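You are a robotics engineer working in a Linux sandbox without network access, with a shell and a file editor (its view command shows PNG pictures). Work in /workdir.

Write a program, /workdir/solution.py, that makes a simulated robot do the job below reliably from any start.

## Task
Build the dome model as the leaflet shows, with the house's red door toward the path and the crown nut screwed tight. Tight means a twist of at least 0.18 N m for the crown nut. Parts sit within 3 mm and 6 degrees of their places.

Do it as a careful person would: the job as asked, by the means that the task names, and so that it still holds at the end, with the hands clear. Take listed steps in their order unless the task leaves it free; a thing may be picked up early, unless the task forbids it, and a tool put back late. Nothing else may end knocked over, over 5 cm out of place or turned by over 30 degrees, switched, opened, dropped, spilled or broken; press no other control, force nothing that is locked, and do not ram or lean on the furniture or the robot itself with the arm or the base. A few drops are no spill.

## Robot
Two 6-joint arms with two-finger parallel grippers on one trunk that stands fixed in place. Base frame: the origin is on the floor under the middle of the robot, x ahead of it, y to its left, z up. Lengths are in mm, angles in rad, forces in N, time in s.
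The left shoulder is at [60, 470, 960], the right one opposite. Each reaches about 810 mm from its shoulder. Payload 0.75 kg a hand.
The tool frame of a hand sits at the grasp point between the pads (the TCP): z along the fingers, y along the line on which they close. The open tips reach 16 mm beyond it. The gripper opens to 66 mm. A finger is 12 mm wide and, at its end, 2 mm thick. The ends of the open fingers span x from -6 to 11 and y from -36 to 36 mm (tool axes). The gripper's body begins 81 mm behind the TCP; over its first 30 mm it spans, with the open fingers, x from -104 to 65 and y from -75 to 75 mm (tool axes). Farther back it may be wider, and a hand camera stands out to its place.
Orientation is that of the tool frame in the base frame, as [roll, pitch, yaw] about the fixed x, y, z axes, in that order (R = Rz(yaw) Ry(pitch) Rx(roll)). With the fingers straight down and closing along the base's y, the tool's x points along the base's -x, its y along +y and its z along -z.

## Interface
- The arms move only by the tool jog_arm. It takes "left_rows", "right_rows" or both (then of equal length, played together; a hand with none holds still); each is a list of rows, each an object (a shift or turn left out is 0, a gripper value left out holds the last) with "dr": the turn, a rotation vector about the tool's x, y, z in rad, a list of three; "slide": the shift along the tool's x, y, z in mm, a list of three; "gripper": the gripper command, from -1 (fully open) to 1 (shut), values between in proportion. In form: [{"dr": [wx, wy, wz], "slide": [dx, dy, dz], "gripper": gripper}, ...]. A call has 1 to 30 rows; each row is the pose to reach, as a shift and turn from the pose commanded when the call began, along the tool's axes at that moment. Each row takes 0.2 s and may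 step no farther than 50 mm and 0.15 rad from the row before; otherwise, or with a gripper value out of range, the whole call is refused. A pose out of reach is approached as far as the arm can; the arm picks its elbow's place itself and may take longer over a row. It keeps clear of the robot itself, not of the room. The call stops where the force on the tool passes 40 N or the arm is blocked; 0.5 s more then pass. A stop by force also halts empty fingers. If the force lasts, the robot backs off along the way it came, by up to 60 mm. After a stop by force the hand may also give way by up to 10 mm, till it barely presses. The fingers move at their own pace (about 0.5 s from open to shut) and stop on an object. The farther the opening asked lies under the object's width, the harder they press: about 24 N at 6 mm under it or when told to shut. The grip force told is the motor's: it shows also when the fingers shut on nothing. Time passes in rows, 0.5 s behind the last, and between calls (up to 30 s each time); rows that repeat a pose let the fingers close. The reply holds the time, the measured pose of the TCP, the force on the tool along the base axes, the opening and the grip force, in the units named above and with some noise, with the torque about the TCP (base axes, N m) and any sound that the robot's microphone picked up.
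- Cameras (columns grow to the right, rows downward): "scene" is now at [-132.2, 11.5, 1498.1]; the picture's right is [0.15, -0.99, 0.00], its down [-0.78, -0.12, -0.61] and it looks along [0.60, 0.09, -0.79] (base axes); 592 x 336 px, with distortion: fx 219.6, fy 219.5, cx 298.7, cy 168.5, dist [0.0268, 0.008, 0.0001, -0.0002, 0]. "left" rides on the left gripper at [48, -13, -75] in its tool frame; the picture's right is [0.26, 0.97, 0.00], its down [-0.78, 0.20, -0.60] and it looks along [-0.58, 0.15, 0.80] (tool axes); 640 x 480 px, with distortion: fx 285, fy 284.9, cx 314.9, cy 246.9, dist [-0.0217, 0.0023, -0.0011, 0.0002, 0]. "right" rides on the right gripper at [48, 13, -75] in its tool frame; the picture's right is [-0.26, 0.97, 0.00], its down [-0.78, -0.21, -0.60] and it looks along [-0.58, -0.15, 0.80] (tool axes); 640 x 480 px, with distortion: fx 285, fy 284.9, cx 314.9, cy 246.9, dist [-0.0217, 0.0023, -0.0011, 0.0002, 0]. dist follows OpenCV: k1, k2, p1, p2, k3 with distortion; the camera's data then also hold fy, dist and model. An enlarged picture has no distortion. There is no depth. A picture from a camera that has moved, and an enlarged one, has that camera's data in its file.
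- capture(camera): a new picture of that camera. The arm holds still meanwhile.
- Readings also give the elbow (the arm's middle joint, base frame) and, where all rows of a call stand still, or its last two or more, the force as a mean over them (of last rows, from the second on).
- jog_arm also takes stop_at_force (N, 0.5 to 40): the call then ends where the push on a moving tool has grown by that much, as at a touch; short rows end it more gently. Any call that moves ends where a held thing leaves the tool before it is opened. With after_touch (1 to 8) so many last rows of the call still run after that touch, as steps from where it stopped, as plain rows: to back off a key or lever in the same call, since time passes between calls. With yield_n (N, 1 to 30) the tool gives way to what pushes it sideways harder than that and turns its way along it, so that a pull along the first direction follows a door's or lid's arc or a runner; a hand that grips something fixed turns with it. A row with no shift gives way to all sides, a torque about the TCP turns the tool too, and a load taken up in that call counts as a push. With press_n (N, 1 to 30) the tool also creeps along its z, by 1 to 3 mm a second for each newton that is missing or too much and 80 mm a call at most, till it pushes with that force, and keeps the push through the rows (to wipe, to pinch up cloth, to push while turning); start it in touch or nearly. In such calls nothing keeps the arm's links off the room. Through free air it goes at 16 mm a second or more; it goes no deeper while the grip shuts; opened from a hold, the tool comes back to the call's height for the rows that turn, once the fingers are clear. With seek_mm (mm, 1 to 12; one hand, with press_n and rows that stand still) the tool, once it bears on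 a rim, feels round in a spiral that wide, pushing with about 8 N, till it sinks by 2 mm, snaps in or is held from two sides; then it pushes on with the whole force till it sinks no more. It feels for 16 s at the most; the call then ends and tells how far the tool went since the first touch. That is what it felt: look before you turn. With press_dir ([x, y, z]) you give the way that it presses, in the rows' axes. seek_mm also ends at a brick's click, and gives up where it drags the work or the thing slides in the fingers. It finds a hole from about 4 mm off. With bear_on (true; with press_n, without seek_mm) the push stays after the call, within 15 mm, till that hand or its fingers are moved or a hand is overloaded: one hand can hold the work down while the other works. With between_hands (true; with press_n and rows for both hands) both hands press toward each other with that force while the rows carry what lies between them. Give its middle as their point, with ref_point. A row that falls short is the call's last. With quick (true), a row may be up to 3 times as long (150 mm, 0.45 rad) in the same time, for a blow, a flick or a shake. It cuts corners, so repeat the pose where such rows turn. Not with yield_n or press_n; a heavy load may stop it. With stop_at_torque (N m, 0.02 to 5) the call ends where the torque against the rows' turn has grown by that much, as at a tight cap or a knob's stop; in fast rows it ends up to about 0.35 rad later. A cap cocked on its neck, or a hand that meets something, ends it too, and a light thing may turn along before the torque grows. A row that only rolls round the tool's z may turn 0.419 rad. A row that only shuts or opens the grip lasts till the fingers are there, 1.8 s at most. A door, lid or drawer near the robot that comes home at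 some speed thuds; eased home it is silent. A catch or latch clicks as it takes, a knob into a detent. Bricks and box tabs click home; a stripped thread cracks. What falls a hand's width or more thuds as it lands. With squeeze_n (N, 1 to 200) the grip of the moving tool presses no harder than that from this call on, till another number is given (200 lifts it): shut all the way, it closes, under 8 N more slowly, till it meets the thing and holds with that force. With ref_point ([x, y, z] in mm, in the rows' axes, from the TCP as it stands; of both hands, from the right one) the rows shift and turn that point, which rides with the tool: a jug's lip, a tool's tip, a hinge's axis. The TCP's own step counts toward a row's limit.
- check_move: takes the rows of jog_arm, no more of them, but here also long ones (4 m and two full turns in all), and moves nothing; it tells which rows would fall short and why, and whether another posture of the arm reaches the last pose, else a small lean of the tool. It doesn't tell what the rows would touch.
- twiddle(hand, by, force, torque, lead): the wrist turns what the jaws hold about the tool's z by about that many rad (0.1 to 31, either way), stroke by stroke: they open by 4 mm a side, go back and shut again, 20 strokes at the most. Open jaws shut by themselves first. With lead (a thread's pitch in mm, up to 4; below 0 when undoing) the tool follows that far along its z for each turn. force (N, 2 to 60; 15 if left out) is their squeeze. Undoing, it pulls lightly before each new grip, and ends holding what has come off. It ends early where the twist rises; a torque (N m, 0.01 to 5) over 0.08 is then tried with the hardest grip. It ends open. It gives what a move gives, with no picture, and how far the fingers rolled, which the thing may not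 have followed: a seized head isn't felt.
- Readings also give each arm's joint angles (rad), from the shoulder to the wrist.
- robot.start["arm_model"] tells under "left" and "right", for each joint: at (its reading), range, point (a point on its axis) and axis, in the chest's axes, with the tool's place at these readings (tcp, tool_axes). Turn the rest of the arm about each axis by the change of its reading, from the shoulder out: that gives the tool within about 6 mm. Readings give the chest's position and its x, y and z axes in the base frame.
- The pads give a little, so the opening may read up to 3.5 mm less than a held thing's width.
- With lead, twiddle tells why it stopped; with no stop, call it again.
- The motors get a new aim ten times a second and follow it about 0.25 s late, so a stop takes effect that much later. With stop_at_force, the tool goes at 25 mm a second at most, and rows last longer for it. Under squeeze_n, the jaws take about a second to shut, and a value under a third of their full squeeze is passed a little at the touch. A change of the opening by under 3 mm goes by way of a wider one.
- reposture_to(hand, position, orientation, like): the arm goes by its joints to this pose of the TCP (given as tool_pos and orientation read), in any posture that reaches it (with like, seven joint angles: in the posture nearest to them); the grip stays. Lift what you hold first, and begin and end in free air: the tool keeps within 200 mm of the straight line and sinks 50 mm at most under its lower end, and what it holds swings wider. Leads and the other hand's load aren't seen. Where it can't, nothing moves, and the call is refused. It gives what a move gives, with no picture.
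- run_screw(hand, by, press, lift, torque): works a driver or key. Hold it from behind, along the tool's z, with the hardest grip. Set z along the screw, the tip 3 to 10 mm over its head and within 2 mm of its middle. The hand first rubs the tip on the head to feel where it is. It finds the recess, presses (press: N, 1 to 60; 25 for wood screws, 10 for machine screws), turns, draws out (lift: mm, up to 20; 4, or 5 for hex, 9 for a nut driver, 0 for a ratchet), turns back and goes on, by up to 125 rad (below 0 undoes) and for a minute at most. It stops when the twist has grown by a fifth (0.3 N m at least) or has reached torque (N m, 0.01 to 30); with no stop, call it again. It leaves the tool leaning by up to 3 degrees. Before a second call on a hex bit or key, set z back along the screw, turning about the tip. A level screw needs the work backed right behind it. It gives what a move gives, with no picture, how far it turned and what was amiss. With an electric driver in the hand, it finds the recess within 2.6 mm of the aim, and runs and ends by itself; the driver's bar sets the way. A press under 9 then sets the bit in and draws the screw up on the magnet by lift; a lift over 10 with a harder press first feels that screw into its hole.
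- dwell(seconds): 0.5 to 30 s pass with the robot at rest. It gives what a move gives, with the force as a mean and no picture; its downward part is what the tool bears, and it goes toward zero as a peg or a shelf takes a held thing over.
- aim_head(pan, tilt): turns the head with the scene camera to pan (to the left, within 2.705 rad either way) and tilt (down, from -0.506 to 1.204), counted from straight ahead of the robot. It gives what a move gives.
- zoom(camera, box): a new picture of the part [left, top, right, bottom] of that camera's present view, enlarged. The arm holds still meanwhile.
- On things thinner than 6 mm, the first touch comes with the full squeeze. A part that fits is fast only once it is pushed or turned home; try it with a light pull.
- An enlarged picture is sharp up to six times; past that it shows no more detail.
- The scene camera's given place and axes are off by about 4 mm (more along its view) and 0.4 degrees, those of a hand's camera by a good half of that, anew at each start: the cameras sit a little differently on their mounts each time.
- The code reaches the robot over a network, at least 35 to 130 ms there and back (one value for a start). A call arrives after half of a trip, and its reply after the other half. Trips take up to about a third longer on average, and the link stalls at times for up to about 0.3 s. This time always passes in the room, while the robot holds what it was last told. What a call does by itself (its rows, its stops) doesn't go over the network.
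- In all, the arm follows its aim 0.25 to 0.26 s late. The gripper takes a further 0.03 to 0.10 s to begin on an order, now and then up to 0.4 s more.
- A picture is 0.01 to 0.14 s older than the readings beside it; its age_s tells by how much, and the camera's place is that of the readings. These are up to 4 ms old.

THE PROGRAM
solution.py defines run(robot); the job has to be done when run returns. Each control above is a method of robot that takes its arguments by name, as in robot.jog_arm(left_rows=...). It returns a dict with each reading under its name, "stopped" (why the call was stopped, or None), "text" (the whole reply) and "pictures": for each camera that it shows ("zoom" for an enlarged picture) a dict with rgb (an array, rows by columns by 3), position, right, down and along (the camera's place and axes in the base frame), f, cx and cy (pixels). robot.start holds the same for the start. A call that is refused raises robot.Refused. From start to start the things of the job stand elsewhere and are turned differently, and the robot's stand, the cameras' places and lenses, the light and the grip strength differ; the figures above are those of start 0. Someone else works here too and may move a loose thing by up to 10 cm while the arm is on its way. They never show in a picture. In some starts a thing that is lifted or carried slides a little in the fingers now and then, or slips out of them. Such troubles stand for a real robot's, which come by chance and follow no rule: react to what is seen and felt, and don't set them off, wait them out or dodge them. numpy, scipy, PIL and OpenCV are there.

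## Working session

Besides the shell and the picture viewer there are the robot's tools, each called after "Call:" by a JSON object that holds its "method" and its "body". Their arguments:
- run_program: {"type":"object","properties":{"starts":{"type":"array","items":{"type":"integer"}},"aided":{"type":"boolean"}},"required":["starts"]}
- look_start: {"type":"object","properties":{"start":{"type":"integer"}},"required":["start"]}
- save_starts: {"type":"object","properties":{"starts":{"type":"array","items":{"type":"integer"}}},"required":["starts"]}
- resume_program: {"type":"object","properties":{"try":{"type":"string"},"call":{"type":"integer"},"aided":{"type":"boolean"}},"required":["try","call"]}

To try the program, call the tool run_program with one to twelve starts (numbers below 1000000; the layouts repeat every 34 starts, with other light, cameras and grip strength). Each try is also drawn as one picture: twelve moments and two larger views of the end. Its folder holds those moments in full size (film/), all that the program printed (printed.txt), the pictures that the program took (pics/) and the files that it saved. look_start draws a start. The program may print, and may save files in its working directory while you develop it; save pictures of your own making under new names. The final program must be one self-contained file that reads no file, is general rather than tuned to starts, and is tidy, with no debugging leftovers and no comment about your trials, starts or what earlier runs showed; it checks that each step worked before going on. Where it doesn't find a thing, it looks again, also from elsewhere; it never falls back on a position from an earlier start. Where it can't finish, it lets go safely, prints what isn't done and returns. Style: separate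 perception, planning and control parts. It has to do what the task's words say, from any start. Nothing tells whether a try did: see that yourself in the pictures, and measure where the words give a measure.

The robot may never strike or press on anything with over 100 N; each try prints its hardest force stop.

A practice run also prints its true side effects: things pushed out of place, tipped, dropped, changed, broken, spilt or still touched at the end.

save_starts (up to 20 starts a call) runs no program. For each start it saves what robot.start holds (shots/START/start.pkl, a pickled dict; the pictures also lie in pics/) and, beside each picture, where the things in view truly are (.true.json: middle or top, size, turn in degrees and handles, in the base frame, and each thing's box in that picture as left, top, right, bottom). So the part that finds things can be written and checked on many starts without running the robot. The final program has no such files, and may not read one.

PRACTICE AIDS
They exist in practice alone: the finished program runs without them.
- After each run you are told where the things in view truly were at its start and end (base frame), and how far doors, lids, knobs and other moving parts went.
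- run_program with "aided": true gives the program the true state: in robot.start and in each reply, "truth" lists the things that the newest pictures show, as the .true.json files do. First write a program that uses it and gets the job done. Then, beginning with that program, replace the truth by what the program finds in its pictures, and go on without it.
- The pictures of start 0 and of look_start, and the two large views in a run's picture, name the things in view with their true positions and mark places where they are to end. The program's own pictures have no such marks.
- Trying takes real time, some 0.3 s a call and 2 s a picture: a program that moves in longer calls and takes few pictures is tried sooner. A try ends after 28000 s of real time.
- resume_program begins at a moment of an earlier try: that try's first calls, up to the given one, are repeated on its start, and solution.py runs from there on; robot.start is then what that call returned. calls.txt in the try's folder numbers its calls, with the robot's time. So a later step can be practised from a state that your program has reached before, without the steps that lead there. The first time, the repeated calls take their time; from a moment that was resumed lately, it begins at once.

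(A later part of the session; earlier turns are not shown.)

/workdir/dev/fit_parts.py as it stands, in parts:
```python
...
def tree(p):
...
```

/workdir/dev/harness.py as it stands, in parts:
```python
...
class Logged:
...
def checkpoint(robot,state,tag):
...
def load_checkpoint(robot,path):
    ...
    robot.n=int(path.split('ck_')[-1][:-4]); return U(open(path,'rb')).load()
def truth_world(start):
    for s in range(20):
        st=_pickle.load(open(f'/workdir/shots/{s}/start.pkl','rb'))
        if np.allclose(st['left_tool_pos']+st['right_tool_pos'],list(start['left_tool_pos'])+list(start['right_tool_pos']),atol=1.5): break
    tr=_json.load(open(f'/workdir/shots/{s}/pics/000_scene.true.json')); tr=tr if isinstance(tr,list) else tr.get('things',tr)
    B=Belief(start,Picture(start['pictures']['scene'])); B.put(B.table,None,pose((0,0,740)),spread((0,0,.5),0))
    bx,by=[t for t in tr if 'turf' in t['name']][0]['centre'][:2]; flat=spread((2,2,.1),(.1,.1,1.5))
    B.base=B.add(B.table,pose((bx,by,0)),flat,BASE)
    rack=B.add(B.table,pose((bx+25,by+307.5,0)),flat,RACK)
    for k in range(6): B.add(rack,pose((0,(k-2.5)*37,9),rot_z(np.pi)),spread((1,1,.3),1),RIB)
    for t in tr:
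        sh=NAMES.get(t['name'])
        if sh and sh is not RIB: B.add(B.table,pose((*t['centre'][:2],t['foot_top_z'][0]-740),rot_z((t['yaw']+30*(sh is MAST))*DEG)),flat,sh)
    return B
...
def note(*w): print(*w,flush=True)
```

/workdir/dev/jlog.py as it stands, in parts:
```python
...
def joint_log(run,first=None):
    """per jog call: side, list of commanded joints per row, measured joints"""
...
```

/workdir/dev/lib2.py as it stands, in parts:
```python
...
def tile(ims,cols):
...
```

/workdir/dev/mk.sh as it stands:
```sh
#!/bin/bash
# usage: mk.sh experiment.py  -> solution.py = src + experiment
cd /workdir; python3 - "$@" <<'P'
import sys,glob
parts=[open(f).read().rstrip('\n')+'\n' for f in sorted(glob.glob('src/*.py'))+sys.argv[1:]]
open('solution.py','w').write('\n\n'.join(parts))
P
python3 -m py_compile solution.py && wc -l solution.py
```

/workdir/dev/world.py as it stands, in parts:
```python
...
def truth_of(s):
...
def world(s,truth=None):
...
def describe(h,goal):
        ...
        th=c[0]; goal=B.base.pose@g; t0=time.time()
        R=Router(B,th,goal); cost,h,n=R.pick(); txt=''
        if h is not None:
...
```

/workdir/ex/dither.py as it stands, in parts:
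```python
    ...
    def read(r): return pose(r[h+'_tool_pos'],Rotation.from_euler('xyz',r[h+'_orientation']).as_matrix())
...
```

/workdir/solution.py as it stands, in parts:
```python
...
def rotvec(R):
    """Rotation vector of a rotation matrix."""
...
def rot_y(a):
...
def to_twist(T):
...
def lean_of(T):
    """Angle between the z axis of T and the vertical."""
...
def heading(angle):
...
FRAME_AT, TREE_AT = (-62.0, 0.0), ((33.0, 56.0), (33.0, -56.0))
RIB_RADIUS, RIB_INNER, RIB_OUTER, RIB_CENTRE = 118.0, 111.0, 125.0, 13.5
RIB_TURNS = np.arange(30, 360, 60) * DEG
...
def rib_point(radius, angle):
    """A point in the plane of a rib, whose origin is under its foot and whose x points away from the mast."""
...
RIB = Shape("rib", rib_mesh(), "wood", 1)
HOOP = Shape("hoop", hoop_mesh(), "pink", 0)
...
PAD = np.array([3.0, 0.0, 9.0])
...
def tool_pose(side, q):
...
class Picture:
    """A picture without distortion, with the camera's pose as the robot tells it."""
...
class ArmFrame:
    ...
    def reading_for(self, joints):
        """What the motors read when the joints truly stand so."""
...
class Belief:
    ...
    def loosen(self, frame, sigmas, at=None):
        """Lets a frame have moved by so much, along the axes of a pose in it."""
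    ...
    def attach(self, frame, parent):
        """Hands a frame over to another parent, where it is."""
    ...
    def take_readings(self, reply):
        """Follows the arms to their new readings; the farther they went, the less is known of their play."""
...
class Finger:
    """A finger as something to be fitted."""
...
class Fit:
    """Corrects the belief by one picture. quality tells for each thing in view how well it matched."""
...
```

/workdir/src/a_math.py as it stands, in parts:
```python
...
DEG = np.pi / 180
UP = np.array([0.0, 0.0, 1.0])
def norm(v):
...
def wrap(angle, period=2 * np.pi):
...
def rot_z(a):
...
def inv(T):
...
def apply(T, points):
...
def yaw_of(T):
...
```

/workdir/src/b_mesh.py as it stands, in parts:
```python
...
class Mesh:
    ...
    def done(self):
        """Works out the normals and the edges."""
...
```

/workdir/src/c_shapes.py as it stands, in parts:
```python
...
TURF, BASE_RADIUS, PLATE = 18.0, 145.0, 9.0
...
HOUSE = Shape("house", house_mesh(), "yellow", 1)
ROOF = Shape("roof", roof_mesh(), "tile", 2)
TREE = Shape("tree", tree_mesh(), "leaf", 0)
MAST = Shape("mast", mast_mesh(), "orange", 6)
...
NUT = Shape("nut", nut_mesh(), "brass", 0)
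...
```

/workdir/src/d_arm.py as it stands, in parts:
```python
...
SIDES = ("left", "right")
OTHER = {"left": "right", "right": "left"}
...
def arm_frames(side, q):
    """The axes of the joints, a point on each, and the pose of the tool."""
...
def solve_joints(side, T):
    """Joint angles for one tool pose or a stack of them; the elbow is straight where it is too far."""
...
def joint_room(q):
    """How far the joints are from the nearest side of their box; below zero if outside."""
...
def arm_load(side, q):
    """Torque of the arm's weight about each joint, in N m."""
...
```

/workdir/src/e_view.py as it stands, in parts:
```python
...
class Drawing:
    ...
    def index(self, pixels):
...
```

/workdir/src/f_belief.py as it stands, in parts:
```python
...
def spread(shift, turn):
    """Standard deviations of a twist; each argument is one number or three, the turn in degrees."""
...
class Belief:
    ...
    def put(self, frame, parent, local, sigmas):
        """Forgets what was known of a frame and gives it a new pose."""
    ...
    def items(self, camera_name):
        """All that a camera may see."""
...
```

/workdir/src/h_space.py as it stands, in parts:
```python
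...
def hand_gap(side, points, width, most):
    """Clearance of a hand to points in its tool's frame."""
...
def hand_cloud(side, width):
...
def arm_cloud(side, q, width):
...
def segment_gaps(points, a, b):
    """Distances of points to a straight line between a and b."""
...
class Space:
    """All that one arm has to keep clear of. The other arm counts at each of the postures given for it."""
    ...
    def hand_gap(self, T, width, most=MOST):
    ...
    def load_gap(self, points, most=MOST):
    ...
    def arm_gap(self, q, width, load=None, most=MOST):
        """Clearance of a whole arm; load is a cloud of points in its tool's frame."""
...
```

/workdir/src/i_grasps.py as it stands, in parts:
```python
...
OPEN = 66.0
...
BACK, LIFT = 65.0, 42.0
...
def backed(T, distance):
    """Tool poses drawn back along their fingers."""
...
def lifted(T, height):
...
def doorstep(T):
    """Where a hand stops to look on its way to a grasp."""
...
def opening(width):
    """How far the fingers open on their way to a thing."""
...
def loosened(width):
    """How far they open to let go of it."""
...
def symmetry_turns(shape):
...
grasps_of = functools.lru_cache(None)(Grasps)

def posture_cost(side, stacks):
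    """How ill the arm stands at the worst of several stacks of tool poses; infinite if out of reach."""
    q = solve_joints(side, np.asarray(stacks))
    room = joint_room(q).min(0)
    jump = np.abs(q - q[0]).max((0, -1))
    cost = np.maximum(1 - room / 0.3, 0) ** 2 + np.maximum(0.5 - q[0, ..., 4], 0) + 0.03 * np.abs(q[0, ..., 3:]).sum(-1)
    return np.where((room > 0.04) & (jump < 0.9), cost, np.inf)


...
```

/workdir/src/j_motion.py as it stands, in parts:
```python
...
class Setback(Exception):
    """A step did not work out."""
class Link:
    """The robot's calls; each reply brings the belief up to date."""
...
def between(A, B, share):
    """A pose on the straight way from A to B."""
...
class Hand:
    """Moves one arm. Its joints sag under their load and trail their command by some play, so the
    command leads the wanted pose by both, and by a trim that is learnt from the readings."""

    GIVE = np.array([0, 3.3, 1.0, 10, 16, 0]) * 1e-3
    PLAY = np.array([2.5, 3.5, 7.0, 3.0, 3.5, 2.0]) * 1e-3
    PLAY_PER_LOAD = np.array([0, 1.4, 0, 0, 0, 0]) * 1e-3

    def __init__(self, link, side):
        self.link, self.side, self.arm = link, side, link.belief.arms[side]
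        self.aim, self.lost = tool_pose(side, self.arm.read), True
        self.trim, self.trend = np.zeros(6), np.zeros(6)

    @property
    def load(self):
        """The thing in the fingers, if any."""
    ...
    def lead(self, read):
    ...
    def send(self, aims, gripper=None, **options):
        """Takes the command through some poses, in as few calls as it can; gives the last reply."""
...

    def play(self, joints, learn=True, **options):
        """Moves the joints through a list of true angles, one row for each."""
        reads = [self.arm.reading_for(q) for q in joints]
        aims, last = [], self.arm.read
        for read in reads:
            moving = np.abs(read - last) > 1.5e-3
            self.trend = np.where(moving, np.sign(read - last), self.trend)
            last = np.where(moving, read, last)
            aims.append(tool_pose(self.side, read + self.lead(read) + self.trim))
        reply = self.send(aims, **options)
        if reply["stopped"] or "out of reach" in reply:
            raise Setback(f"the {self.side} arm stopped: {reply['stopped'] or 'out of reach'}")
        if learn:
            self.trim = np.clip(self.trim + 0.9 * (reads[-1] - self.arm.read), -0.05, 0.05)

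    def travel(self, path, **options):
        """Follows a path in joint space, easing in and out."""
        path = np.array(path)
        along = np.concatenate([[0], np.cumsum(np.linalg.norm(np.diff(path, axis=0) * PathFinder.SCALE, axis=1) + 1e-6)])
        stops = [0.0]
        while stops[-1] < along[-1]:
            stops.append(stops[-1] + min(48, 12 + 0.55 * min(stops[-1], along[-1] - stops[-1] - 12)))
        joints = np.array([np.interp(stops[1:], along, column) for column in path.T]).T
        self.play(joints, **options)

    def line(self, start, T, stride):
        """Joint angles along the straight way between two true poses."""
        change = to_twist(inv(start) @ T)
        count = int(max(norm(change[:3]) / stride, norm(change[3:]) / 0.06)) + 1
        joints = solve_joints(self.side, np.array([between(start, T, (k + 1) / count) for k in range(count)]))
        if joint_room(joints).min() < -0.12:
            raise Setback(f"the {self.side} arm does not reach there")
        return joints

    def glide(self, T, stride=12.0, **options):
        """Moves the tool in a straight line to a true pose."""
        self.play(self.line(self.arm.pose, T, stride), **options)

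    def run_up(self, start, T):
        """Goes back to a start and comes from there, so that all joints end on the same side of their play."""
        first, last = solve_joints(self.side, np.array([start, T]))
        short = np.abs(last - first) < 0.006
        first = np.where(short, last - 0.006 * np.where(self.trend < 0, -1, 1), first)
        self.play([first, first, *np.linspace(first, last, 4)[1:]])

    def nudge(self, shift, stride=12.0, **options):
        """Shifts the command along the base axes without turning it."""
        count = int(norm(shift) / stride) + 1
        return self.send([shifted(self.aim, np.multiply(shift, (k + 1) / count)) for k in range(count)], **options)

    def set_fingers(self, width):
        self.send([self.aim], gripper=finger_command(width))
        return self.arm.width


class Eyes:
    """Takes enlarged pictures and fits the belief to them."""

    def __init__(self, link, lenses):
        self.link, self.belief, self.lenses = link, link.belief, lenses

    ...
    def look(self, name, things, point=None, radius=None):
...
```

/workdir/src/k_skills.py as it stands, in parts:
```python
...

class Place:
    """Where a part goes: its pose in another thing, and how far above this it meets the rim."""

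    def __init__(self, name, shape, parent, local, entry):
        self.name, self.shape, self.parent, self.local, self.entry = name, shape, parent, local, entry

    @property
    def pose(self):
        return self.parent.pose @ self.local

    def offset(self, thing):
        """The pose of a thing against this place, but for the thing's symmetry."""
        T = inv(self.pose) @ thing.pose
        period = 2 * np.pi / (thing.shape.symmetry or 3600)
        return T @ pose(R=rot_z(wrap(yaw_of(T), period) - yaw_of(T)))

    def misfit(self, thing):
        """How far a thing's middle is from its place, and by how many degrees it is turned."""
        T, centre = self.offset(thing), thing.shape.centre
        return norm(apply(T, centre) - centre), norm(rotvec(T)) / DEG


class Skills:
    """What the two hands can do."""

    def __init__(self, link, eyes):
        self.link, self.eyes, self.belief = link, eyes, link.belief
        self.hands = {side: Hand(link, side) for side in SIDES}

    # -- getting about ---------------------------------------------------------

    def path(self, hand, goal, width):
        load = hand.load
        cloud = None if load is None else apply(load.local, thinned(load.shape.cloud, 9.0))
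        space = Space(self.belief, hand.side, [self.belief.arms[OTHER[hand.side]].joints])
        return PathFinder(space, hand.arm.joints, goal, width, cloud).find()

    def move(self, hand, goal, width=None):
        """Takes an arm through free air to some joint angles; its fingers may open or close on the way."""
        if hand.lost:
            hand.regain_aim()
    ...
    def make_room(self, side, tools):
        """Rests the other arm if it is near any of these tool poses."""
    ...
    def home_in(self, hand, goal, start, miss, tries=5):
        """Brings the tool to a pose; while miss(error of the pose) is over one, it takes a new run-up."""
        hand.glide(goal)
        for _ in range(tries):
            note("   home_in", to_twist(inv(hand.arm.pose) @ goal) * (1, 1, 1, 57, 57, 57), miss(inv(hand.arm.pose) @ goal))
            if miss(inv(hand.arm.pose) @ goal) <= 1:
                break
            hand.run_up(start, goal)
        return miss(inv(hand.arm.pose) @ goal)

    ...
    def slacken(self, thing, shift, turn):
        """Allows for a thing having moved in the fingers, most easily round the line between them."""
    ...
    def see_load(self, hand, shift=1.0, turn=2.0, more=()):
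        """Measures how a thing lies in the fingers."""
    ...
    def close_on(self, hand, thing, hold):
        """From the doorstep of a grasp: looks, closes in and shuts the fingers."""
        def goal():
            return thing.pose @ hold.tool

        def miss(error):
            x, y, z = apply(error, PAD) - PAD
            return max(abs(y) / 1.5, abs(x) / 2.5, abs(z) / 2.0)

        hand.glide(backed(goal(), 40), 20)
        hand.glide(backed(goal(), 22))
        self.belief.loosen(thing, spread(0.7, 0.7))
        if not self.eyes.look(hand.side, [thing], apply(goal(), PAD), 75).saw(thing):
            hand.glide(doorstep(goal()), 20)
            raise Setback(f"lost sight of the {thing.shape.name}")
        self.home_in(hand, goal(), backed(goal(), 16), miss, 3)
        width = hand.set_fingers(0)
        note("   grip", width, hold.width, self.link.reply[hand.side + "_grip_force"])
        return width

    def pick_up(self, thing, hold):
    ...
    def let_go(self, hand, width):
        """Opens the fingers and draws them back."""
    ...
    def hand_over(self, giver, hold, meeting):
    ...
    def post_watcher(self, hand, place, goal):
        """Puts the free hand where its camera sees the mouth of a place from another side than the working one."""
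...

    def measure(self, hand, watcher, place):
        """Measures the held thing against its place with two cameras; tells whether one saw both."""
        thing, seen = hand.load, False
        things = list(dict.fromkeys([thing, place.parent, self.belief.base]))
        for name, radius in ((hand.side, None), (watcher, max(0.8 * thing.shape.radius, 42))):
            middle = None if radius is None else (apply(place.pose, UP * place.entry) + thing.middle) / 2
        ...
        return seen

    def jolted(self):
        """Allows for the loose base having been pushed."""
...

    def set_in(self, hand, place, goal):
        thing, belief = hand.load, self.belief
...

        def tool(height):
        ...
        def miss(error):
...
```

```bash
cd /workdir/dev && cat > fitplay.py <<'E'
from jlog import *
def collect(run):
    rows=[]; last={}; 
    for n,s,qc,qm,r,a in joint_log(run):
        if s in last and np.linalg.norm(r[s+'_contact_force'])<9:
            seq=np.vstack([last[s],qc]); tr=np.zeros(6)
            for j in range(6):
                d=np.diff(seq[:,j]); sg=np.sign(d[-1]); k=len(d)
                while k>0 and d[k-1]*sg>-1e-3: k-=1
                if abs(seq[-1,j]-seq[k,j])>0.035 and abs(d[-1])>1e-3: tr[j]=sg
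            rows.append((qm-qc[-1],tr,arm_load(s,qm),s))
        last[s]=qc[-1]
    return rows
for run in sys.argv[1:]:
  rows=collect(run)
  for side in SIDES:
    R=[r for r in rows if r[3]==side]
    if len(R)<15: continue
    e,tr,ld=(np.array([r[k] for r in R]) for k in range(3)); print(run,side)
    for j in range(6):
        m=tr[:,j]!=0
        A=np.c_[ld[m,j],-tr[m,j]]; x=np.linalg.lstsq(A+0,1e3*e[m,j],rcond=1e-3)[0]
        print('  j',j,m.sum(),'give,play',x,'res %.1f'%(A@x-1e3*e[m,j]).std(),'load %.2f..%.2f'%(ld[m,j].min(),ld[m,j].max()))
E
python3 fitplay.py 016_start8 016_start3
```

```text
016_start8 left
  j 0 10 give,play [0.   2.36] res 2.3 load 0.00..0.00
  j 1 37 give,play [ 2.755 13.004] res 3.1 load 3.80..8.84
  j 2 11 give,play [2.622 8.91 ] res 5.1 load 1.47..3.45
  j 3 15 give,play [7.522 5.228] res 4.2 load -0.45..0.37
  j 4 30 give,play [-0.91   3.251] res 3.4 load -0.53..0.42
  j 5 16 give,play [-78.651   3.194] res 5.1 load -0.01..0.02
016_start8 right
  j 0 11 give,play [0.    2.336] res 2.3 load 0.00..0.00
  j 1 16 give,play [ 2.522 12.156] res 3.0 load 2.51..8.28
  j 2 12 give,play [2.283 5.926] res 3.9 load 2.06..3.40
  j 3 10 give,play [12.131  4.876] res 3.6 load -0.50..-0.01
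  j 4 13 give,play [12.191  3.252] res 3.7 load -0.42..0.23
  j 5 13 give,play [-32.076   3.762] res 5.1 load -0.04..0.06
016_start3 right
  j 0 4 give,play [0.    0.517] res 1.3 load 0.00..0.00
  j 1 12 give,play [ 2.467 15.427] res 4.1 load 2.52..8.82
  j 2 10 give,play [2.936 7.348] res 3.8 load 2.33..3.42
  j 3 5 give,play [14.53   3.357] res 2.4 load -0.27..0.12
  j 4 14 give,play [8.042 3.525] res 3.9 load -0.25..0.25
  j 5 7 give,play [44.388  3.308] res 1.6 load -0.05..0.01
```

```bash
cd /workdir && python3 - <<'E'
import re
p='src/i_grasps.py'; s=open(p).read()
a=s.index('def posture_cost'); 
new='''def posture_cost(side, stacks, least=0.04):
    """How ill the arm stands at the worst of several stacks of tool poses; infinite if out of reach."""
    q = solve_joints(side, np.asarray(stacks))
    room = joint_room(q).min(0)
    jump = np.abs(q - q[0]).max((0, -1))
    cost = np.maximum(1 - room / 0.3, 0) ** 2 + np.maximum(0.5 - q[0, ..., 4], 0) + 0.03 * np.abs(q[0, ..., 3:]).sum(-1)
    return np.where((room > least) & (jump < 0.9), cost, np.inf)


def clearance_cost(space, checks, ease=0.0):
    """Cost of the tightest of some (tool pose, opening, least clearance); infinite if one is too tight."""
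    spare = 8.0
    for T, width, least in checks:
        spare = min(spare, space.hand_gap(T, width, least + max(spare, 0)) - least)
        if spare < -ease:
            return np.inf
    return 0.7 * (1 - spare / 8) ** 2


def pick_costs(space, tools, widths, more=0.0):
    """Costs of picking up with each tool pose, on top of some other costs."""
    costs = posture_cost(space.side, [tools, doorstep(tools), lifted(tools, LIFT)]) + more
    for i in np.flatnonzero(np.isfinite(costs)):
        T, wide = tools[i], opening(widths[i])
        costs[i] += clearance_cost(space, [(T, wide, 1.5), (backed(T, 20), wide, 4), (backed(T, 40), wide, 5),
                                           (doorstep(T), wide, 14), (lifted(T, 20), widths[i], 3),
                                           (lifted(T, LIFT), widths[i], 5)])
    return costs


def place_costs(space, tools, widths, ease=0.0):
    """Costs of setting a thing down with each tool pose; ease lets the hand come closer to things."""
    costs = posture_cost(space.side, [tools, backed(tools, BACK), lifted(tools, LIFT)], 0.04 - 0.03 * ease)
    for i in np.flatnonzero(np.isfinite(costs)):
        T, wide = tools[i], loosened(widths[i])
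        costs[i] += clearance_cost(space, [(T, wide, 1.5), (backed(T, 20), wide, 4), (backed(T, 40), wide, 5),
                                           (backed(T, BACK), wide, 8), (lifted(T, 20), widths[i], 3),
                                           (lifted(T, LIFT), widths[i], 6)], ease)
    return costs


class Hold:
    """A hand on a thing: the tool's pose in the thing's frame."""

    def __init__(self, side, tool, width):
        self.side, self.tool, self.width = side, tool, width


class Step:
    """The next step on a thing's way, with the cost of the whole way.

    Its kind is "pick" (with a hold), "hand over" (to a hold, at a pose), "set down" or "set in" (at a pose).
    """

    def __init__(self, cost, kind=None, hold=None, at=None):
        self.cost, self.kind, self.hold, self.at = cost, kind, hold, at


MEETING_TURNS = Rotation.random(700, random_state=0).as_matrix()
SET_DOWN_COST = {HOUSE: 1.2, ROOF: 1.2, NUT: 1.2, TREE: 2.2, MAST: 5.0}
SET_DOWN_SPOTS = ([(-55, y, TURF) for y in (-68, 68)] + [(x, y, 0) for x, side in ((-150, 115), (-110, 160), (-50, 195))
                                                         for y in (-side, side)])


class Router:
    """Plans how a thing gets to its place: which hand picks it up, and how it changes hands on the way."""

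    HANDOVER = 1.2

    def __init__(self, belief, thing, goal):
        self.belief, self.thing, self.goal = belief, thing, goal
        self.grasps = grasps = grasps_of(thing.shape)
        self.spaces = {side: Space(belief, side, skip=[thing]) for side in SIDES}
        self.placing, self.retaking = {}, {}
        for side in SIDES:
            costs = place_costs(self.spaces[side], goal @ grasps.tools, grasps.widths) + grasps.costs
            self.placing[side] = np.repeat(costs.reshape(-1, grasps.copies).min(1), grasps.copies)

    def hold(self, side, index):
        return Hold(side, self.grasps.tools[index], self.grasps.widths[index])

    def varied(self, costs, count, apart=0.3):
        """Indices of some cheap grasps that are unlike each other."""
        chosen, costs = [], costs.copy()
        while len(chosen) < count and np.isfinite(costs.min()):
            chosen.append(int(np.argmin(costs)))
            change = self.grasps.tools - self.grasps.tools[chosen[-1]]
            costs[np.linalg.norm(change[:, :3] * (1, 1, 1, 0.015), axis=(1, 2)) < 1.5 * apart] = np.inf
        return chosen

    def setting_in(self, hold):
        """The way straight to the cheapest of the equivalent goals."""
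        goals = self.goal @ symmetry_turns(self.thing.shape)
        costs = place_costs(self.spaces[hold.side], goals @ hold.tool, np.full(len(goals), hold.width), ease=2.5)
        like = np.linalg.norm((self.grasps.tools - hold.tool)[:, :3] * (1, 1, 1, 0.03), axis=(1, 2)).argmin()
        return Step(costs.min() + self.grasps.costs[like] - 0.4, "set in", at=goals[np.argmin(costs)])

    @staticmethod
    def sharing_cost(giver, taker):
        """Cost of two hands being on the thing together; infinite if they would touch."""
        spare = 12.0
        for taker_back, giver_back in ((0, 0), (15, 0), (0, 15), (35, 0), (0, 35), (BACK, 0), (0, BACK)):
            T = inv(backed(taker.tool, taker_back)) @ backed(giver.tool, giver_back)
            for width in (giver.width, loosened(giver.width)):
                points = apply(T, hand_cloud(giver.side, width))
                spare = min(spare, hand_gap(taker.side, points, opening(taker.width), spare + 5) - 5)
                if spare < 0:
                    return np.inf
        return 0.6 * (1 - spare / 12) ** 2

    def meeting(self, giver, taker):
        """The cheapest pose of the thing in the air that both hands reach, with its cost."""
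        middle = (giver.tool[:3, 3] + taker.tool[:3, 3]) / 2
        table, base = self.spaces["left"].table, self.spaces["left"].base
        poses = np.tile(np.eye(4), (4, len(MEETING_TURNS), 1, 1))
        poses[..., :3, :3] = MEETING_TURNS
        x = np.clip(base[0] - 150, 320, 380)
        places = np.array([(x, 0, table + 210), (x, 70, table + 230), (x, -70, table + 230), (x, 0, table + 290)])
        poses[..., :3, 3] = places[:, None] - MEETING_TURNS @ middle
        poses = poses.reshape(-1, 4, 4)
        costs = (poses[:, :3, :3] @ middle + poses[:, :3, 3] - table - 210)[:, 2] / 400
        for hold in (giver, taker):
            costs = costs + posture_cost(hold.side, [poses @ hold.tool, poses @ backed(hold.tool, BACK)])
        for i in np.argsort(costs)[:25]:
            if np.isfinite(costs[i]) and self.can_meet(poses[i], giver, taker):
                return 0.5 * costs[i], poses[i]
        return np.inf, None

    def can_meet(self, T, giver, taker):
        if self.spaces["left"].load_gap(apply(T, self.thing.shape.cloud[::5]), 30) < 25:
            return False
        joints = {hold.side: solve_joints(hold.side, T @ hold.tool) for hold in (giver, taker)}
        for side, q in joints.items():
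            elbow, wrist = arm_frames(side, q)[1][2:4]
            other = arm_cloud(OTHER[side], joints[OTHER[side]], OPEN)
            if self.spaces[side].arm_gap(q, OPEN, most=35) < 30 or segment_gaps(other, elbow, wrist).min() < 80:
                return False
        return True

    def one_handover(self, giver, limit):
        """The cheapest way with one handover, if it costs less than a limit."""
        side, best, tried = OTHER[giver.side], Step(limit), 0
        for i in self.varied(self.placing[side], 60, 0.2):
            cost = self.placing[side][i] + self.HANDOVER
            if cost >= best.cost or tried >= 12:
                break
            taker = self.hold(side, i)
            cost += self.sharing_cost(giver, taker)
            if cost < best.cost:
                more, T = self.meeting(giver, taker)
                tried += 1
                if cost + more < best.cost:
                    best = Step(cost + more, "hand over", taker, T)
        return best

    def two_handovers(self, giver, limit):
        """Likewise, where the thing comes back to the hand that has it."""
        best, tried = Step(limit), 0
        least = self.placing[giver.side].min() + 2 * self.HANDOVER
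        weight = np.linalg.norm(self.grasps.tools[:, :3, 3] - self.thing.shape.centre, axis=1) / 300
        for i in self.varied(weight + self.grasps.costs / 10, 90, 0.5):
            if least >= best.cost or tried >= 8:
                break
            taker = self.hold(OTHER[giver.side], i)
            cost = self.HANDOVER + self.sharing_cost(giver, taker)
            if cost + least - self.HANDOVER < best.cost:
                more, T = self.meeting(giver, taker)
                if T is not None:
                    rest = self.one_handover(taker, best.cost - cost - more)
                    tried += 1
                    if rest.kind:
                        best = Step(cost + more + rest.cost, "hand over", taker, T)
        return best

    def retaking_cost(self, T):
        """Cost of the way on for the thing where it stands at T."""
        turn = wrap(yaw_of(T), 2 * np.pi / (self.thing.shape.symmetry or 24))
        key = (*T[:3, 3].round(), round(turn, 2))
        if key not in self.retaking:
            tools = T @ self.grasps.tools
            self.retaking[key] = min(pick_costs(self.spaces[side], tools, self.grasps.widths, self.placing[side]).min()
                                     for side in SIDES)
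        return self.retaking[key]

    def setting_down(self, giver, limit):
        """Likewise, where the thing is stood up on the way and picked up anew."""
        best, space, shape = Step(limit), self.spaces[giver.side], self.thing.shape
        first = SET_DOWN_COST.get(shape, np.inf)
        least = first + min(costs.min() for costs in self.placing.values())
        for spot in SET_DOWN_SPOTS if least < limit else ():
            T = self.belief.base.pose @ pose(spot)
            if space.tree.query(apply(T, shape.cloud[::3] + 14 * UP))[0].min() < 13:
                continue
            poses = T @ np.array([pose(R=rot_z(turn)) for turn in np.arange(0, 360, 30) * DEG])
            costs = place_costs(space, poses @ giver.tool, np.full(len(poses), giver.width))
            for i in np.flatnonzero(costs + least < best.cost):
                cost = first + costs[i] + self.retaking_cost(poses[i])
                if cost < best.cost:
                    best = Step(cost, "set down", at=poses[i])
        return best

    def onward(self, hold):
        """The next step for a thing that is held; its kind is None if there is no way."""
        best = self.setting_in(hold)
        best = best if np.isfinite(best.cost) else Step(np.inf)
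        for way in (self.one_handover, self.setting_down, self.two_handovers):
            step = way(hold, best.cost)
            best = step if step.kind else best
        return best

    def pick(self):
        """The first step for a thing that stands or lies about."""
        tools = self.thing.pose @ self.grasps.tools
        picking = {side: pick_costs(self.spaces[side], tools, self.grasps.widths) for side in SIDES}
        best = Step(np.inf)
        for side in SIDES:
            costs = picking[side] + self.placing[side]
            if costs.min() < best.cost:
                best = Step(costs.min(), "pick", self.hold(side, np.argmin(costs)))
        for way, choices in ((self.setting_down, 3), (self.one_handover, 8), (self.two_handovers, 2)):
            for side in SIDES:
                costs = picking[side] + self.grasps.costs / 10
                for i in self.varied(costs, choices, 0.4):
                    rest = way(self.hold(side, i), best.cost - costs[i])
                    if rest.kind:
                        best = Step(costs[i] + rest.cost, "pick", self.hold(side, i))
        return best
'''
open(p,'w').write(s[:a]+new)
p='dev/world.py'; s=open(p).read()
a=s.index("        R=Router(B,th,goal)")
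s=s[:a]+'''        txt=''; cost=None
        for k in range(6):
            R=Router(B,th,goal); st=R.pick() if th.parent not in B.arms.values() else R.onward(h)
            cost=st.cost if cost is None else cost
            if st.kind is None: txt+=' NO WAY'; break
            if st.kind=='pick': h=st.hold; txt+=' pick '+describe(h,th.pose); T0=th.pose; B.put(th,B.arms[h.side],inv(h.tool),spread(1,1))
            if st.kind=='hand over': h=st.hold; txt+=' |HO'; B.put(th,B.arms[h.side],inv(h.tool),spread(1,1))
            if st.kind=='set down': txt+=f' |DOWN{(inv(B.base.pose)@st.at)[:3,3].round()}'; B.put(th,B.table,inv(B.table.pose)@st.at,spread(1,1))
            if st.kind=='set in': txt+=f' | in({st.cost:.1f}) '+describe(h,st.at); break
        print(f'  {sh.name:6s}{np.degrees(yaw_of(g)):5.0f} cost {cost:.2f} {time.time()-t0:.1f}s',txt,flush=True)
        B.put(th,B.base,g,spread(1,1)); done.append(th)
'''
open(p,'w').write(s)
E
cd dev; python3 - <<'E'
from world import *
for s in range(20):
    tr=truth_of(s); print(s,[t['centre'][:2] for t in tr if 'turf' in t['name']],len(tr),end='; ')
E
(timeout 500 python3 world.py 0 > /tmp/w0.txt 2>&1 &); timeout 500 python3 world.py 3 > /tmp/w3.txt 2>&1; sleep 5; cat /tmp/w0.txt /tmp/w3.txt
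```

```text
0 [[570.0, 0.0]] 14; 1 [[570.0, 0.0]] 14; 2 [[470.0, 100.0]] 14; 3 [[570.0, 0.0]] 14; 4 [[520.0, 0.0]] 14; 5 [[520.0, 0.0]] 14; 6 [[520.0, 0.0]] 14; 7 [[570.0, 0.0]] 14; 8 [[420.0, 100.0]] 15; 9 [[520.0, -50.0]] 14; 10 [[420.0, 50.0]] 15; 11 [[570.0, 0.0]] 14; 12 [[470.0, 50.0]] 14; 13 [[470.0, 0.0]] 14; 14 [[520.0, 50.0]] 14; 15 [[520.0, -50.0]] 14; 16 [[470.0, 50.0]] 14; 17 [[520.0, -50.0]] 14; 18 [[470.0, -50.0]] 14; 19 [[470.0, -100.0]] 14; start 0 [570.   0.]
  house   -90 cost 0.78 0.9s  pick r at[ 0.  0. 24.] w34 lean40 az169 camunder | in(0.2) r at[ 0.  0. 24.] w34 lean40 az90 camunder
  roof    -90 cost 1.12 0.4s  pick r at[ 0.  0. 16.] w50 lean50 az17 camunder | in(-0.0) r at[ 0.  0. 16.] w50 lean50 az-0 camunder
  tree      0 cost 2.67 3.3s  pick l at[-0.  0. 41.] w26 lean20 az-31 camunder |DOWN[-150.  115.    0.] pick r at[ 0.  0. 41.] w26 lean40 az60 camunder | in(-0.3) r at[ 0.  0. 41.] w26 lean40 az45 camunder
  tree      0 cost 0.25 0.9s  pick l at[ 0.  0. 41.] w26 lean40 az-50 camunder | in(-0.3) l at[ 0.  0. 41.] w26 lean40 az-45 camunder
  mast      0 cost 0.41 3.6s  pick l at[ 0.  0. 55.] w14 lean50 az78 camunder | in(-0.1) l at[ 0.  0. 55.] w14 lean50 az-60 camunder
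  rib     -30 cost 3.57 1.2s  pick l at[-3.  0. 38.] w6 lean60 az-0 camunder |HO | in(1.7) r at[-33.   0.  95.] w14 lean76 az46 camover
  rib      30 cost 4.81 1.3s  pick l at[-23.   0.  83.] w6 lean30 az-0 camunder |HO |HO | in(1.5) l at[-4.  0. 42.] w14 lean61 az-52 camunder
  rib     -90 cost 2.39 2.2s  pick l at[-59.   0. 116.] w6 lean30 az-0 camunder |HO | in(0.4) r at[-3.  0. 38.] w6 lean60 az90 camover
  rib      90 cost 0.95 1.5s  pick l at[-14.   0.  69.] w6 lean30 az-0 camunder | in(0.5) l at[-14.   0.  69.] w6 lean30 az-90 camunder
  rib    -150 cost 2.04 2.3s  pick l at[-45.   0. 106.] w6 lean10 az-0 camunder |HO | in(0.1) r at[-3.  0. 38.] w6 lean60 az30 camover
  rib     150 cost 0.31 1.3s  pick l at[-3.  0. 38.] w6 lean20 az-0 camunder | in(-0.1) l at[-3.  0. 38.] w6 lean20 az-30 camunder
  hoop      0 cost 0.81 1.7s  pick r at[-28. 105.  11.] w7 lean20 az14 camunder | in(-0.1) r at[-28. 105.  11.] w7 lean20 az90 camunder
  nut       0 cost 0.67 3.3s  pick r at[ 0. -0. 14.] w26 lean50 az-81 camunder | in(-0.0) r at[ 0. -0. 14.] w26 lean50 az30 camunder
start 3 [570.   0.]
  house   -90 cost 0.85 0.8s  pick r at[ 0.  0. 24.] w34 lean30 az-176 camover | in(0.4) r at[ 0.  0. 24.] w34 lean30 az90 camover
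  roof    -90 cost 0.67 0.4s  pick r at[ 0.  0. 16.] w50 lean30 az-151 camover | in(0.2) r at[ 0.  0. 16.] w50 lean30 az0 camover
  tree      0 cost 2.67 3.2s  pick l at[-0.  0. 41.] w26 lean20 az-23 camunder |DOWN[-150.  115.    0.] pick r at[ 0.  0. 41.] w26 lean40 az60 camunder | in(-0.3) r at[ 0.  0. 41.] w26 lean40 az45 camunder
  tree      0 cost 0.25 0.9s  pick l at[ 0.  0. 41.] w26 lean40 az16 camunder | in(-0.3) l at[ 0.  0. 41.] w26 lean40 az-45 camunder
  mast      0 cost 0.49 2.7s  pick l at[ 0. -0. 55.] w14 lean50 az-19 camunder | in(-0.1) l at[ 0. -0. 55.] w14 lean50 az-15 camunder
  rib     -30 cost 3.57 1.2s  pick l at[-3.  0. 38.] w6 lean60 az-0 camunder |HO | in(1.7) r at[-33.   0.  95.] w14 lean76 az46 camover
  rib      30 cost 4.81 1.4s  pick l at[-23.   0.  83.] w6 lean30 az-0 camunder |HO |HO | in(1.5) l at[-4.  0. 42.] w14 lean61 az-52 camunder
  rib     -90 cost 2.39 2.2s  pick l at[-59.   0. 116.] w6 lean30 az-0 camunder |HO | in(0.4) r at[-3.  0. 38.] w6 lean60 az90 camover
  rib      90 cost 0.95 1.5s  pick l at[-14.   0.  69.] w6 lean30 az-0 camunder | in(0.5) l at[-14.   0.  69.] w6 lean30 az-90 camunder
  rib    -150 cost 2.04 2.4s  pick l at[-45.   0. 106.] w6 lean10 az-0 camunder |HO | in(0.1) r at[-3.  0. 38.] w6 lean60 az30 camover
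  rib     150 cost 0.31 1.4s  pick l at[-3.  0. 38.] w6 lean20 az-0 camunder | in(-0.1) l at[-3.  0. 38.] w6 lean20 az-30 camunder
  hoop      0 cost 0.80 1.6s  pick r at[-94. -54.  11.] w7 lean20 az30 camunder | in(-0.1) r at[-94. -54.  11.] w7 lean20 az90 camunder
  nut       0 cost 0.67 3.3s  pick r at[ 0.  0. 14.] w26 lean50 az-92 camunder | in(-0.0) r at[ 0.  0. 14.] w26 lean50 az30 camunder
```

```bash
cd /workdir && python3 - <<'E'
p='src/j_motion.py'; s=open(p).read()
s=s.replace('''    GIVE = np.array([0, 3.3, 1.0, 10, 16, 0]) * 1e-3
    PLAY = np.array([2.5, 3.5, 7.0, 3.0, 3.5, 2.0]) * 1e-3
    PLAY_PER_LOAD = np.array([0, 1.4, 0, 0, 0, 0]) * 1e-3
''','''    GIVE = np.array([0, 2.7, 2.4, 10, 10, 0]) * 1e-3
    PLAY = np.array([2.3, 4.0, 8.0, 3.5, 3.3, 2.5]) * 1e-3
    PLAY_PER_LOAD = np.array([0, 1.4, 0, 0, 0, 0]) * 1e-3
    STIFFNESS = np.array([43, 265, 227, 78, 37, 10.4])
    RUN_UP = np.array([5, 14, 14, 8, 8, 8]) * 1e-3
''')
a=s.index('    def play(self'); b=s.index('    def travel(self')
s=s[:a]+'''    def play(self, joints, learn=True, torques=None, **options):
        """Moves the joints through a list of true angles, one row for each, with more torques on them if given."""
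        reads = [self.arm.reading_for(q) for q in joints]
        pushes = np.zeros((len(reads), 6)) if torques is None else torques / self.STIFFNESS
        aims, last = [], self.arm.read
        for read, push in zip(reads, pushes):
            moving = np.abs(read - last) > 1.5e-3
            self.trend = np.where(moving, np.sign(read - last), self.trend)
            last = np.where(moving, read, last)
            aims.append(tool_pose(self.side, read + self.lead(read) + self.trim + push))
        reply = self.send(aims, **options)
        if reply["stopped"] or "out of reach" in reply:
            raise Setback(f"the {self.side} arm stopped: {reply['stopped'] or 'out of reach'}")
        if learn:
            self.trim = np.clip(self.trim + 0.55 * (reads[-1] - self.arm.read), -0.04, 0.04)

    def follow(self, tools, **options):
        """Moves the tool through a list of true poses."""
        joints = solve_joints(self.side, np.array(tools))
        if joint_room(joints).min() < -0.12:
            raise Setback(f"the {self.side} arm does not reach there")
        self.play(joints, **options)

'''+s[b:]
a=s.index('    def line(self'); b=s.index('    def set_fingers')
s=s[:a]+'''    def glide(self, T, stride=12.0, **options):
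        """Moves the tool in a straight line to a true pose, slowing down at the end."""
        start = self.arm.pose
        change = to_twist(inv(start) @ T)
        length, left = max(norm(change[:3]), 200 * norm(change[3:])), [0.0]
        while left[-1] + min(stride, 3 + left[-1]) < length - 2:
            left.append(left[-1] + min(stride, 3 + left[-1]))
        self.follow([between(start, T, 1 - distance / (length + 1e-6)) for distance in left[::-1]], **options)

    def run_up(self, start, T):
        """Goes back to a start and comes from there, so that each joint ends on a known side of its play."""
        first, last = solve_joints(self.side, np.array([start, T]))
        way = np.where(np.abs(last - first) > 2e-3, np.sign(last - first), np.where(self.trend < 0, -1, 1))
        first = last - way * np.maximum(np.abs(last - first), self.RUN_UP)
        self.play([first + (last - first) * share for share in (0.5, 0, 0, 0.35, 0.65, 0.85, 1)])

    def rock(self, T, point, down, sideways, turns=2):
        """With the tool at T, presses a point of what it holds down and round about, by so many newtons."""
        q = solve_joints(self.side, T)
        axes, pivots, _ = arm_frames(self.side, q)
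        levers = np.cross(axes, point - pivots) / 1000
        forces = [sideways * heading(a) - down * UP for a in np.arange(8 * turns) * np.pi / 4]
        forces = np.array([-0.5 * down * UP] + forces + [-down * UP, -0.3 * down * UP])
        self.play([q] * len(forces), learn=False, torques=forces @ levers.T)

'''+s[b:]
open(p,'w').write(s)

p='src/k_skills.py'; s=open(p).read()
a=s.index('class Place'); b=s.index('class Skills')
s=s[:a]+'''class Place:
    """Where a part goes: its pose in another thing, and how far above this it meets the rim."""

    def __init__(self, name, shape, parent, local, entry):
        self.name, self.shape, self.parent, self.local, self.entry = name, shape, parent, local, entry

    @property
    def pose(self):
        return self.parent.pose @ self.local

    @property
    def aim(self):
        """The pose in which the part is brought in."""
        return self.pose

    def offset(self, thing):
        """The pose of a thing against this place, but for the thing's symmetry."""
        T = inv(self.pose) @ thing.pose
        period = 2 * np.pi / (thing.shape.symmetry or 3600)
        return T @ pose(R=rot_z(wrap(yaw_of(T), period) - yaw_of(T)))

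    def misfit(self, thing):
        """How far a thing's middle is from its place, and by how many degrees it is turned."""
        T, centre = self.offset(thing), thing.shape.centre
        return norm(apply(T, centre) - centre), norm(rotvec(T)) / DEG

    def stray(self, offset):
        """How far to the side the part's leading edge is, at an offset from its aim."""
        return norm(offset[:2, 3]) + EDGE_RADIUS.get(self.shape, 0) * abs(yaw_of(offset))


EDGE_RADIUS = {HOUSE: 17, ROOF: 14, MAST: 6}


class RibPlace(Place):
    """A rib's foot goes into a socket of the base, its top into a slot of the mast."""

    MOUTH = rib_point(RIB_INNER, np.arccos(24 / RIB_INNER))

    def __init__(self, name, base, mast, turn):
        super().__init__(name, RIB, base, pose(RIB_RADIUS * heading(turn) + TURF * UP, rot_z(turn)), 14.0)
        self.mast = mast

    @property
    def aim(self):
        """Turned toward the slot as it stands, and leaning back so that the foot goes in first."""
        slots = [24 * heading(turn) + 133 * UP for turn in RIB_TURNS]
        slots = apply(inv(self.pose) @ self.mast.pose, slots)
        x, y, _ = slots[np.argmax(slots[:, 0])]
        return self.pose @ pose(R=rot_z(np.clip(y / x, -2.5 * DEG, 2.5 * DEG)) @ rot_y(1.5 * DEG))

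    def stray(self, offset):
        return max(norm(offset[:2, 3]), 0.8 * abs(apply(offset, self.MOUTH)[1]))


'''+s[b:]
a=s.index('    def set_in(self')
s=s[:a]+'''    def set_down(self, hand, T):
        """Stands the held thing on the table or the turf."""
        thing, base = hand.load, self.belief.base
        local = inv(base.pose) @ T

        def tool(height):
            return lifted(base.pose @ local, height) @ inv(thing.local)

        self.make_room(hand.side, [tool(0), tool(90)])
        self.move(hand, solve_joints(hand.side, tool(LIFT)))
        self.see_load(hand, 0.5, 1, [base])
        hand.glide(tool(14))
        hand.glide(tool(4))
        hand.glide(tool(-1.0), 3, learn=False)
        note("   set down", to_twist(inv(base.pose @ local) @ thing.pose) * (1, 1, 1, 57, 57, 57))
        self.belief.attach(thing, self.belief.table)
        self.let_go(hand, hand.arm.width)
        self.belief.loosen(thing, spread(1.5, 2), pose(thing.shape.centre))
        self.eyes.look(hand.side, [thing, base])


class Insertion:
    """Sets the thing in a hand into its place."""

    def __init__(self, skills, hand, place, goal):
        self.skills, self.belief, self.hand, self.place, self.thing = skills, skills.belief, hand, place, hand.load
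        self.turn = pose(R=rot_z(yaw_of(inv(place.pose) @ goal)))
        self.watcher = "scene"

    def tool(self, height):
        """The tool's pose with the thing so high above its seat."""
        return lifted(self.place.aim @ self.turn, height) @ inv(self.thing.local)

    @property
    def offset(self):
        return inv(self.place.aim @ self.turn) @ self.thing.pose

    @property
    def height(self):
        return self.thing.pose[2, 3] - self.place.pose[2, 3]

    def show(self, tag):
        note("   " + tag, to_twist(self.offset) * (1, 1, 1, 57, 57, 57), "stray %.1f" % self.place.stray(self.offset),
             self.skills.link.reply[self.hand.side + "_contact_force"])

    def measure(self, shift, turn):
        self.skills.slacken(self.thing, shift, turn)
        return self.skills.measure(self.hand, self.watcher, self.place)

    def line_up(self):
        """Brings the thing to just above the rim."""
        low = self.place.entry + 4.0
        self.hand.glide(self.tool(low))
        for attempt in range(5):
            self.show("hover")
            if self.place.stray(self.offset) < 0.9 + 0.1 * attempt and lean_of(self.offset) < 1.5 * DEG:
                break
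            self.hand.run_up(self.tool(low + 20), self.tool(low))

    def lower(self, height, stride):
        count = int(abs(self.height - height) / stride) + 1
        self.hand.follow([self.tool(h) for h in np.linspace(self.height, height, count + 1)[1:]], learn=False)

    def rock(self, down, sideways):
        self.hand.rock(self.tool(self.height - 2), self.thing.pose[:3, 3], down, sideways)
        self.skills.jolted()

    def enter(self):
        """Lowers the thing past the rim; tells whether it went in."""
        inside = self.place.entry - 3.2
        self.lower(max(self.place.entry - 6, -1), 3)
        self.show("entered")
        if self.height > inside:
            self.rock(3.0, 1.8)
            self.show("rocked")
        return self.height <= inside

    def seat(self):
        """Lowers the thing to its seat; tells whether it got there."""
        for attempt in range(4):
            self.lower(-2.0, 4)
            self.show("lowered")
            if self.height > 1.2:
                self.rock(4.0, 1.5)
                self.show("rocked")
            self.measure(0.7, 2)
            self.show("seen")
            if self.height < 1.5:
                return True
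            if self.height > self.place.entry - 2:
                break
        return False

    def run(self):
        skills, hand, place, thing = self.skills, self.hand, self.place, self.thing
        skills.make_room(hand.side, [self.tool(0), self.tool(90)])
        skills.move(hand, solve_joints(hand.side, self.tool(place.entry + 34)))
        skills.see_load(hand, 0.5, 1, [self.belief.base])
        self.watcher = skills.post_watcher(hand, place, place.aim @ self.turn)
        skills.eyes.look(self.watcher, self.belief.things)
        for attempt in range(4):
            hand.glide(self.tool(place.entry + 20), learn=not attempt)
            self.measure(*((0.7, 2) if attempt else (0.3, 0.5)))
            self.line_up()
            if self.enter() and self.seat():
                break
        self.belief.attach(thing, place.parent)
        skills.let_go(hand, hand.arm.width)
        self.belief.loosen(thing, spread(1.0, 1.5), pose(thing.shape.centre))
        skills.jolted()
        for name in (hand.side, self.watcher):
            skills.eyes.look(name, skills.surroundings(thing, place), thing.middle, thing.shape.radius + 35)
        note("   placed", to_twist(place.offset(thing)) * (1, 1, 1, 57, 57, 57), place.misfit(thing))
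'''
s=s.replace('''        things = list(dict.fromkeys([thing, place.parent, self.belief.base]))
''','''        things = self.surroundings(thing, place)
''')
s=s.replace('''    def measure(self, hand, watcher, place):''','''    def surroundings(self, thing, place):
        """A thing with those that tell where its place is."""
        mast = [place.mast] if isinstance(place, RibPlace) else []
        return list(dict.fromkeys([thing, place.parent, self.belief.base, *mast]))

    def measure(self, hand, watcher, place):''')
s=s.replace('''        """Brings the tool to a pose; while miss(error of the pose) is over one, it takes a new run-up."""''','''        """Brings the tool to a pose; while miss(error of the pose) is over one, it takes a new run-up."""''')
s=s.replace("self.home_in(hand, goal(), backed(goal(), 16), miss, 3)","self.home_in(hand, goal(), backed(goal(), 20), miss, 3)")
open(p,'w').write(s)
E
cat > ex/e3.py <<'E'
def places(B,done):
    b=B.base
    yield Place('house',HOUSE,b,pose((*FRAME_AT,TURF),rot_z(-np.pi/2)),5.5)
    yield Place('roof',ROOF,done['house'],pose((0,0,25.5)),6.5)
    for k,a in enumerate(TREE_AT[::-1]): yield Place(f'tree{k}',TREE,b,pose((*a,TURF)),12.5)
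    yield Place('mast',MAST,b,pose((0,0,TURF)),24)
    for a in (330,30,270,90,210,150): yield RibPlace(f'rib{a}',b,done['mast'],a*DEG)
    yield Place('hoop',HOOP,b,pose((0,0,102)),12)
def do_part(S,place,done):
    B=S.belief; print('=====',place.name,flush=True)
    c=[t for t in B.things if t.shape is place.shape and t not in done.values()]; th=min(c,key=lambda t:t.pose[1,3]); hold=None
    for k in range(8):
        t0=_time.time(); R=Router(B,th,place.pose)
        step=R.pick() if hold is None else R.onward(Hold(hold.side,inv(th.local),hold.width))
        print('step',step.kind,'%.2f'%step.cost,*((step.hold.side,apply(step.hold.tool,PAD),step.hold.width) if step.hold else ()),'%.1fs'%(_time.time()-t0),flush=True)
        if step.kind=='pick': S.pick_up(th,step.hold)
        elif step.kind=='hand over': S.hand_over(S.hands[hold.side],step.hold,step.at)
        elif step.kind=='set down': S.set_down(S.hands[hold.side],step.at)
        else: Insertion(S,S.hands[hold.side],place,step.at).run(); break
        hold=step.hold
    done[place.name]=th
def begin(robot):
    start=robot.start; reply=robot.dwell(seconds=1.5)
    fresh=dict(reply,pictures=dict(start['pictures'],**{s:robot.capture(camera=s)['pictures'][s] for s in SIDES}))
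    B=truth_world(start,fresh); L=Link(robot,B,fresh); E=Eyes(L,{k:Picture(v) for k,v in fresh['pictures'].items()}); S=Skills(L,E)
    print([B.mounts[s][:3,3] for s in SIDES])
    for s in SIDES: Fit(B,s,E.lenses[s]).run([Finger(B.arms[s],k) for k in(1,-1)])
    for s in SIDES: S.rest(s)
    E.look('scene',B.things,B.base.pose[:3,3],400)
    return S,{}
CK=None; UPTO='hoop'
def run(robot):
    robot=Logged(robot)
    if CK: S,done=load_checkpoint(robot,CK); S.belief.take_readings(robot.start)
    else: S,done=begin(robot)
    for place in places(S.belief,done):
        if place.name in done: continue
        do_part(S,place,done); checkpoint(robot,(S,done),place.name)
        if place.name==UPTO: break
E
sed -i 's/def truth_world(start):/def truth_world(start,fresh=None):/; s/B=Belief(start,Picture(start\[.pictures.\]\[.scene.\]))/B=Belief(fresh or start,Picture(start["pictures"]["scene"]))/' dev/harness.py
dev/mk.sh dev/harness.py ex/e3.py; grep -n "Belief(fresh" solution.py
```

```text
2269 solution.py
2202:    B=Belief(fresh or start,Picture(start["pictures"]["scene"])); B.put(B.table,None,pose((0,0,740)),spread((0,0,.5),0))
```

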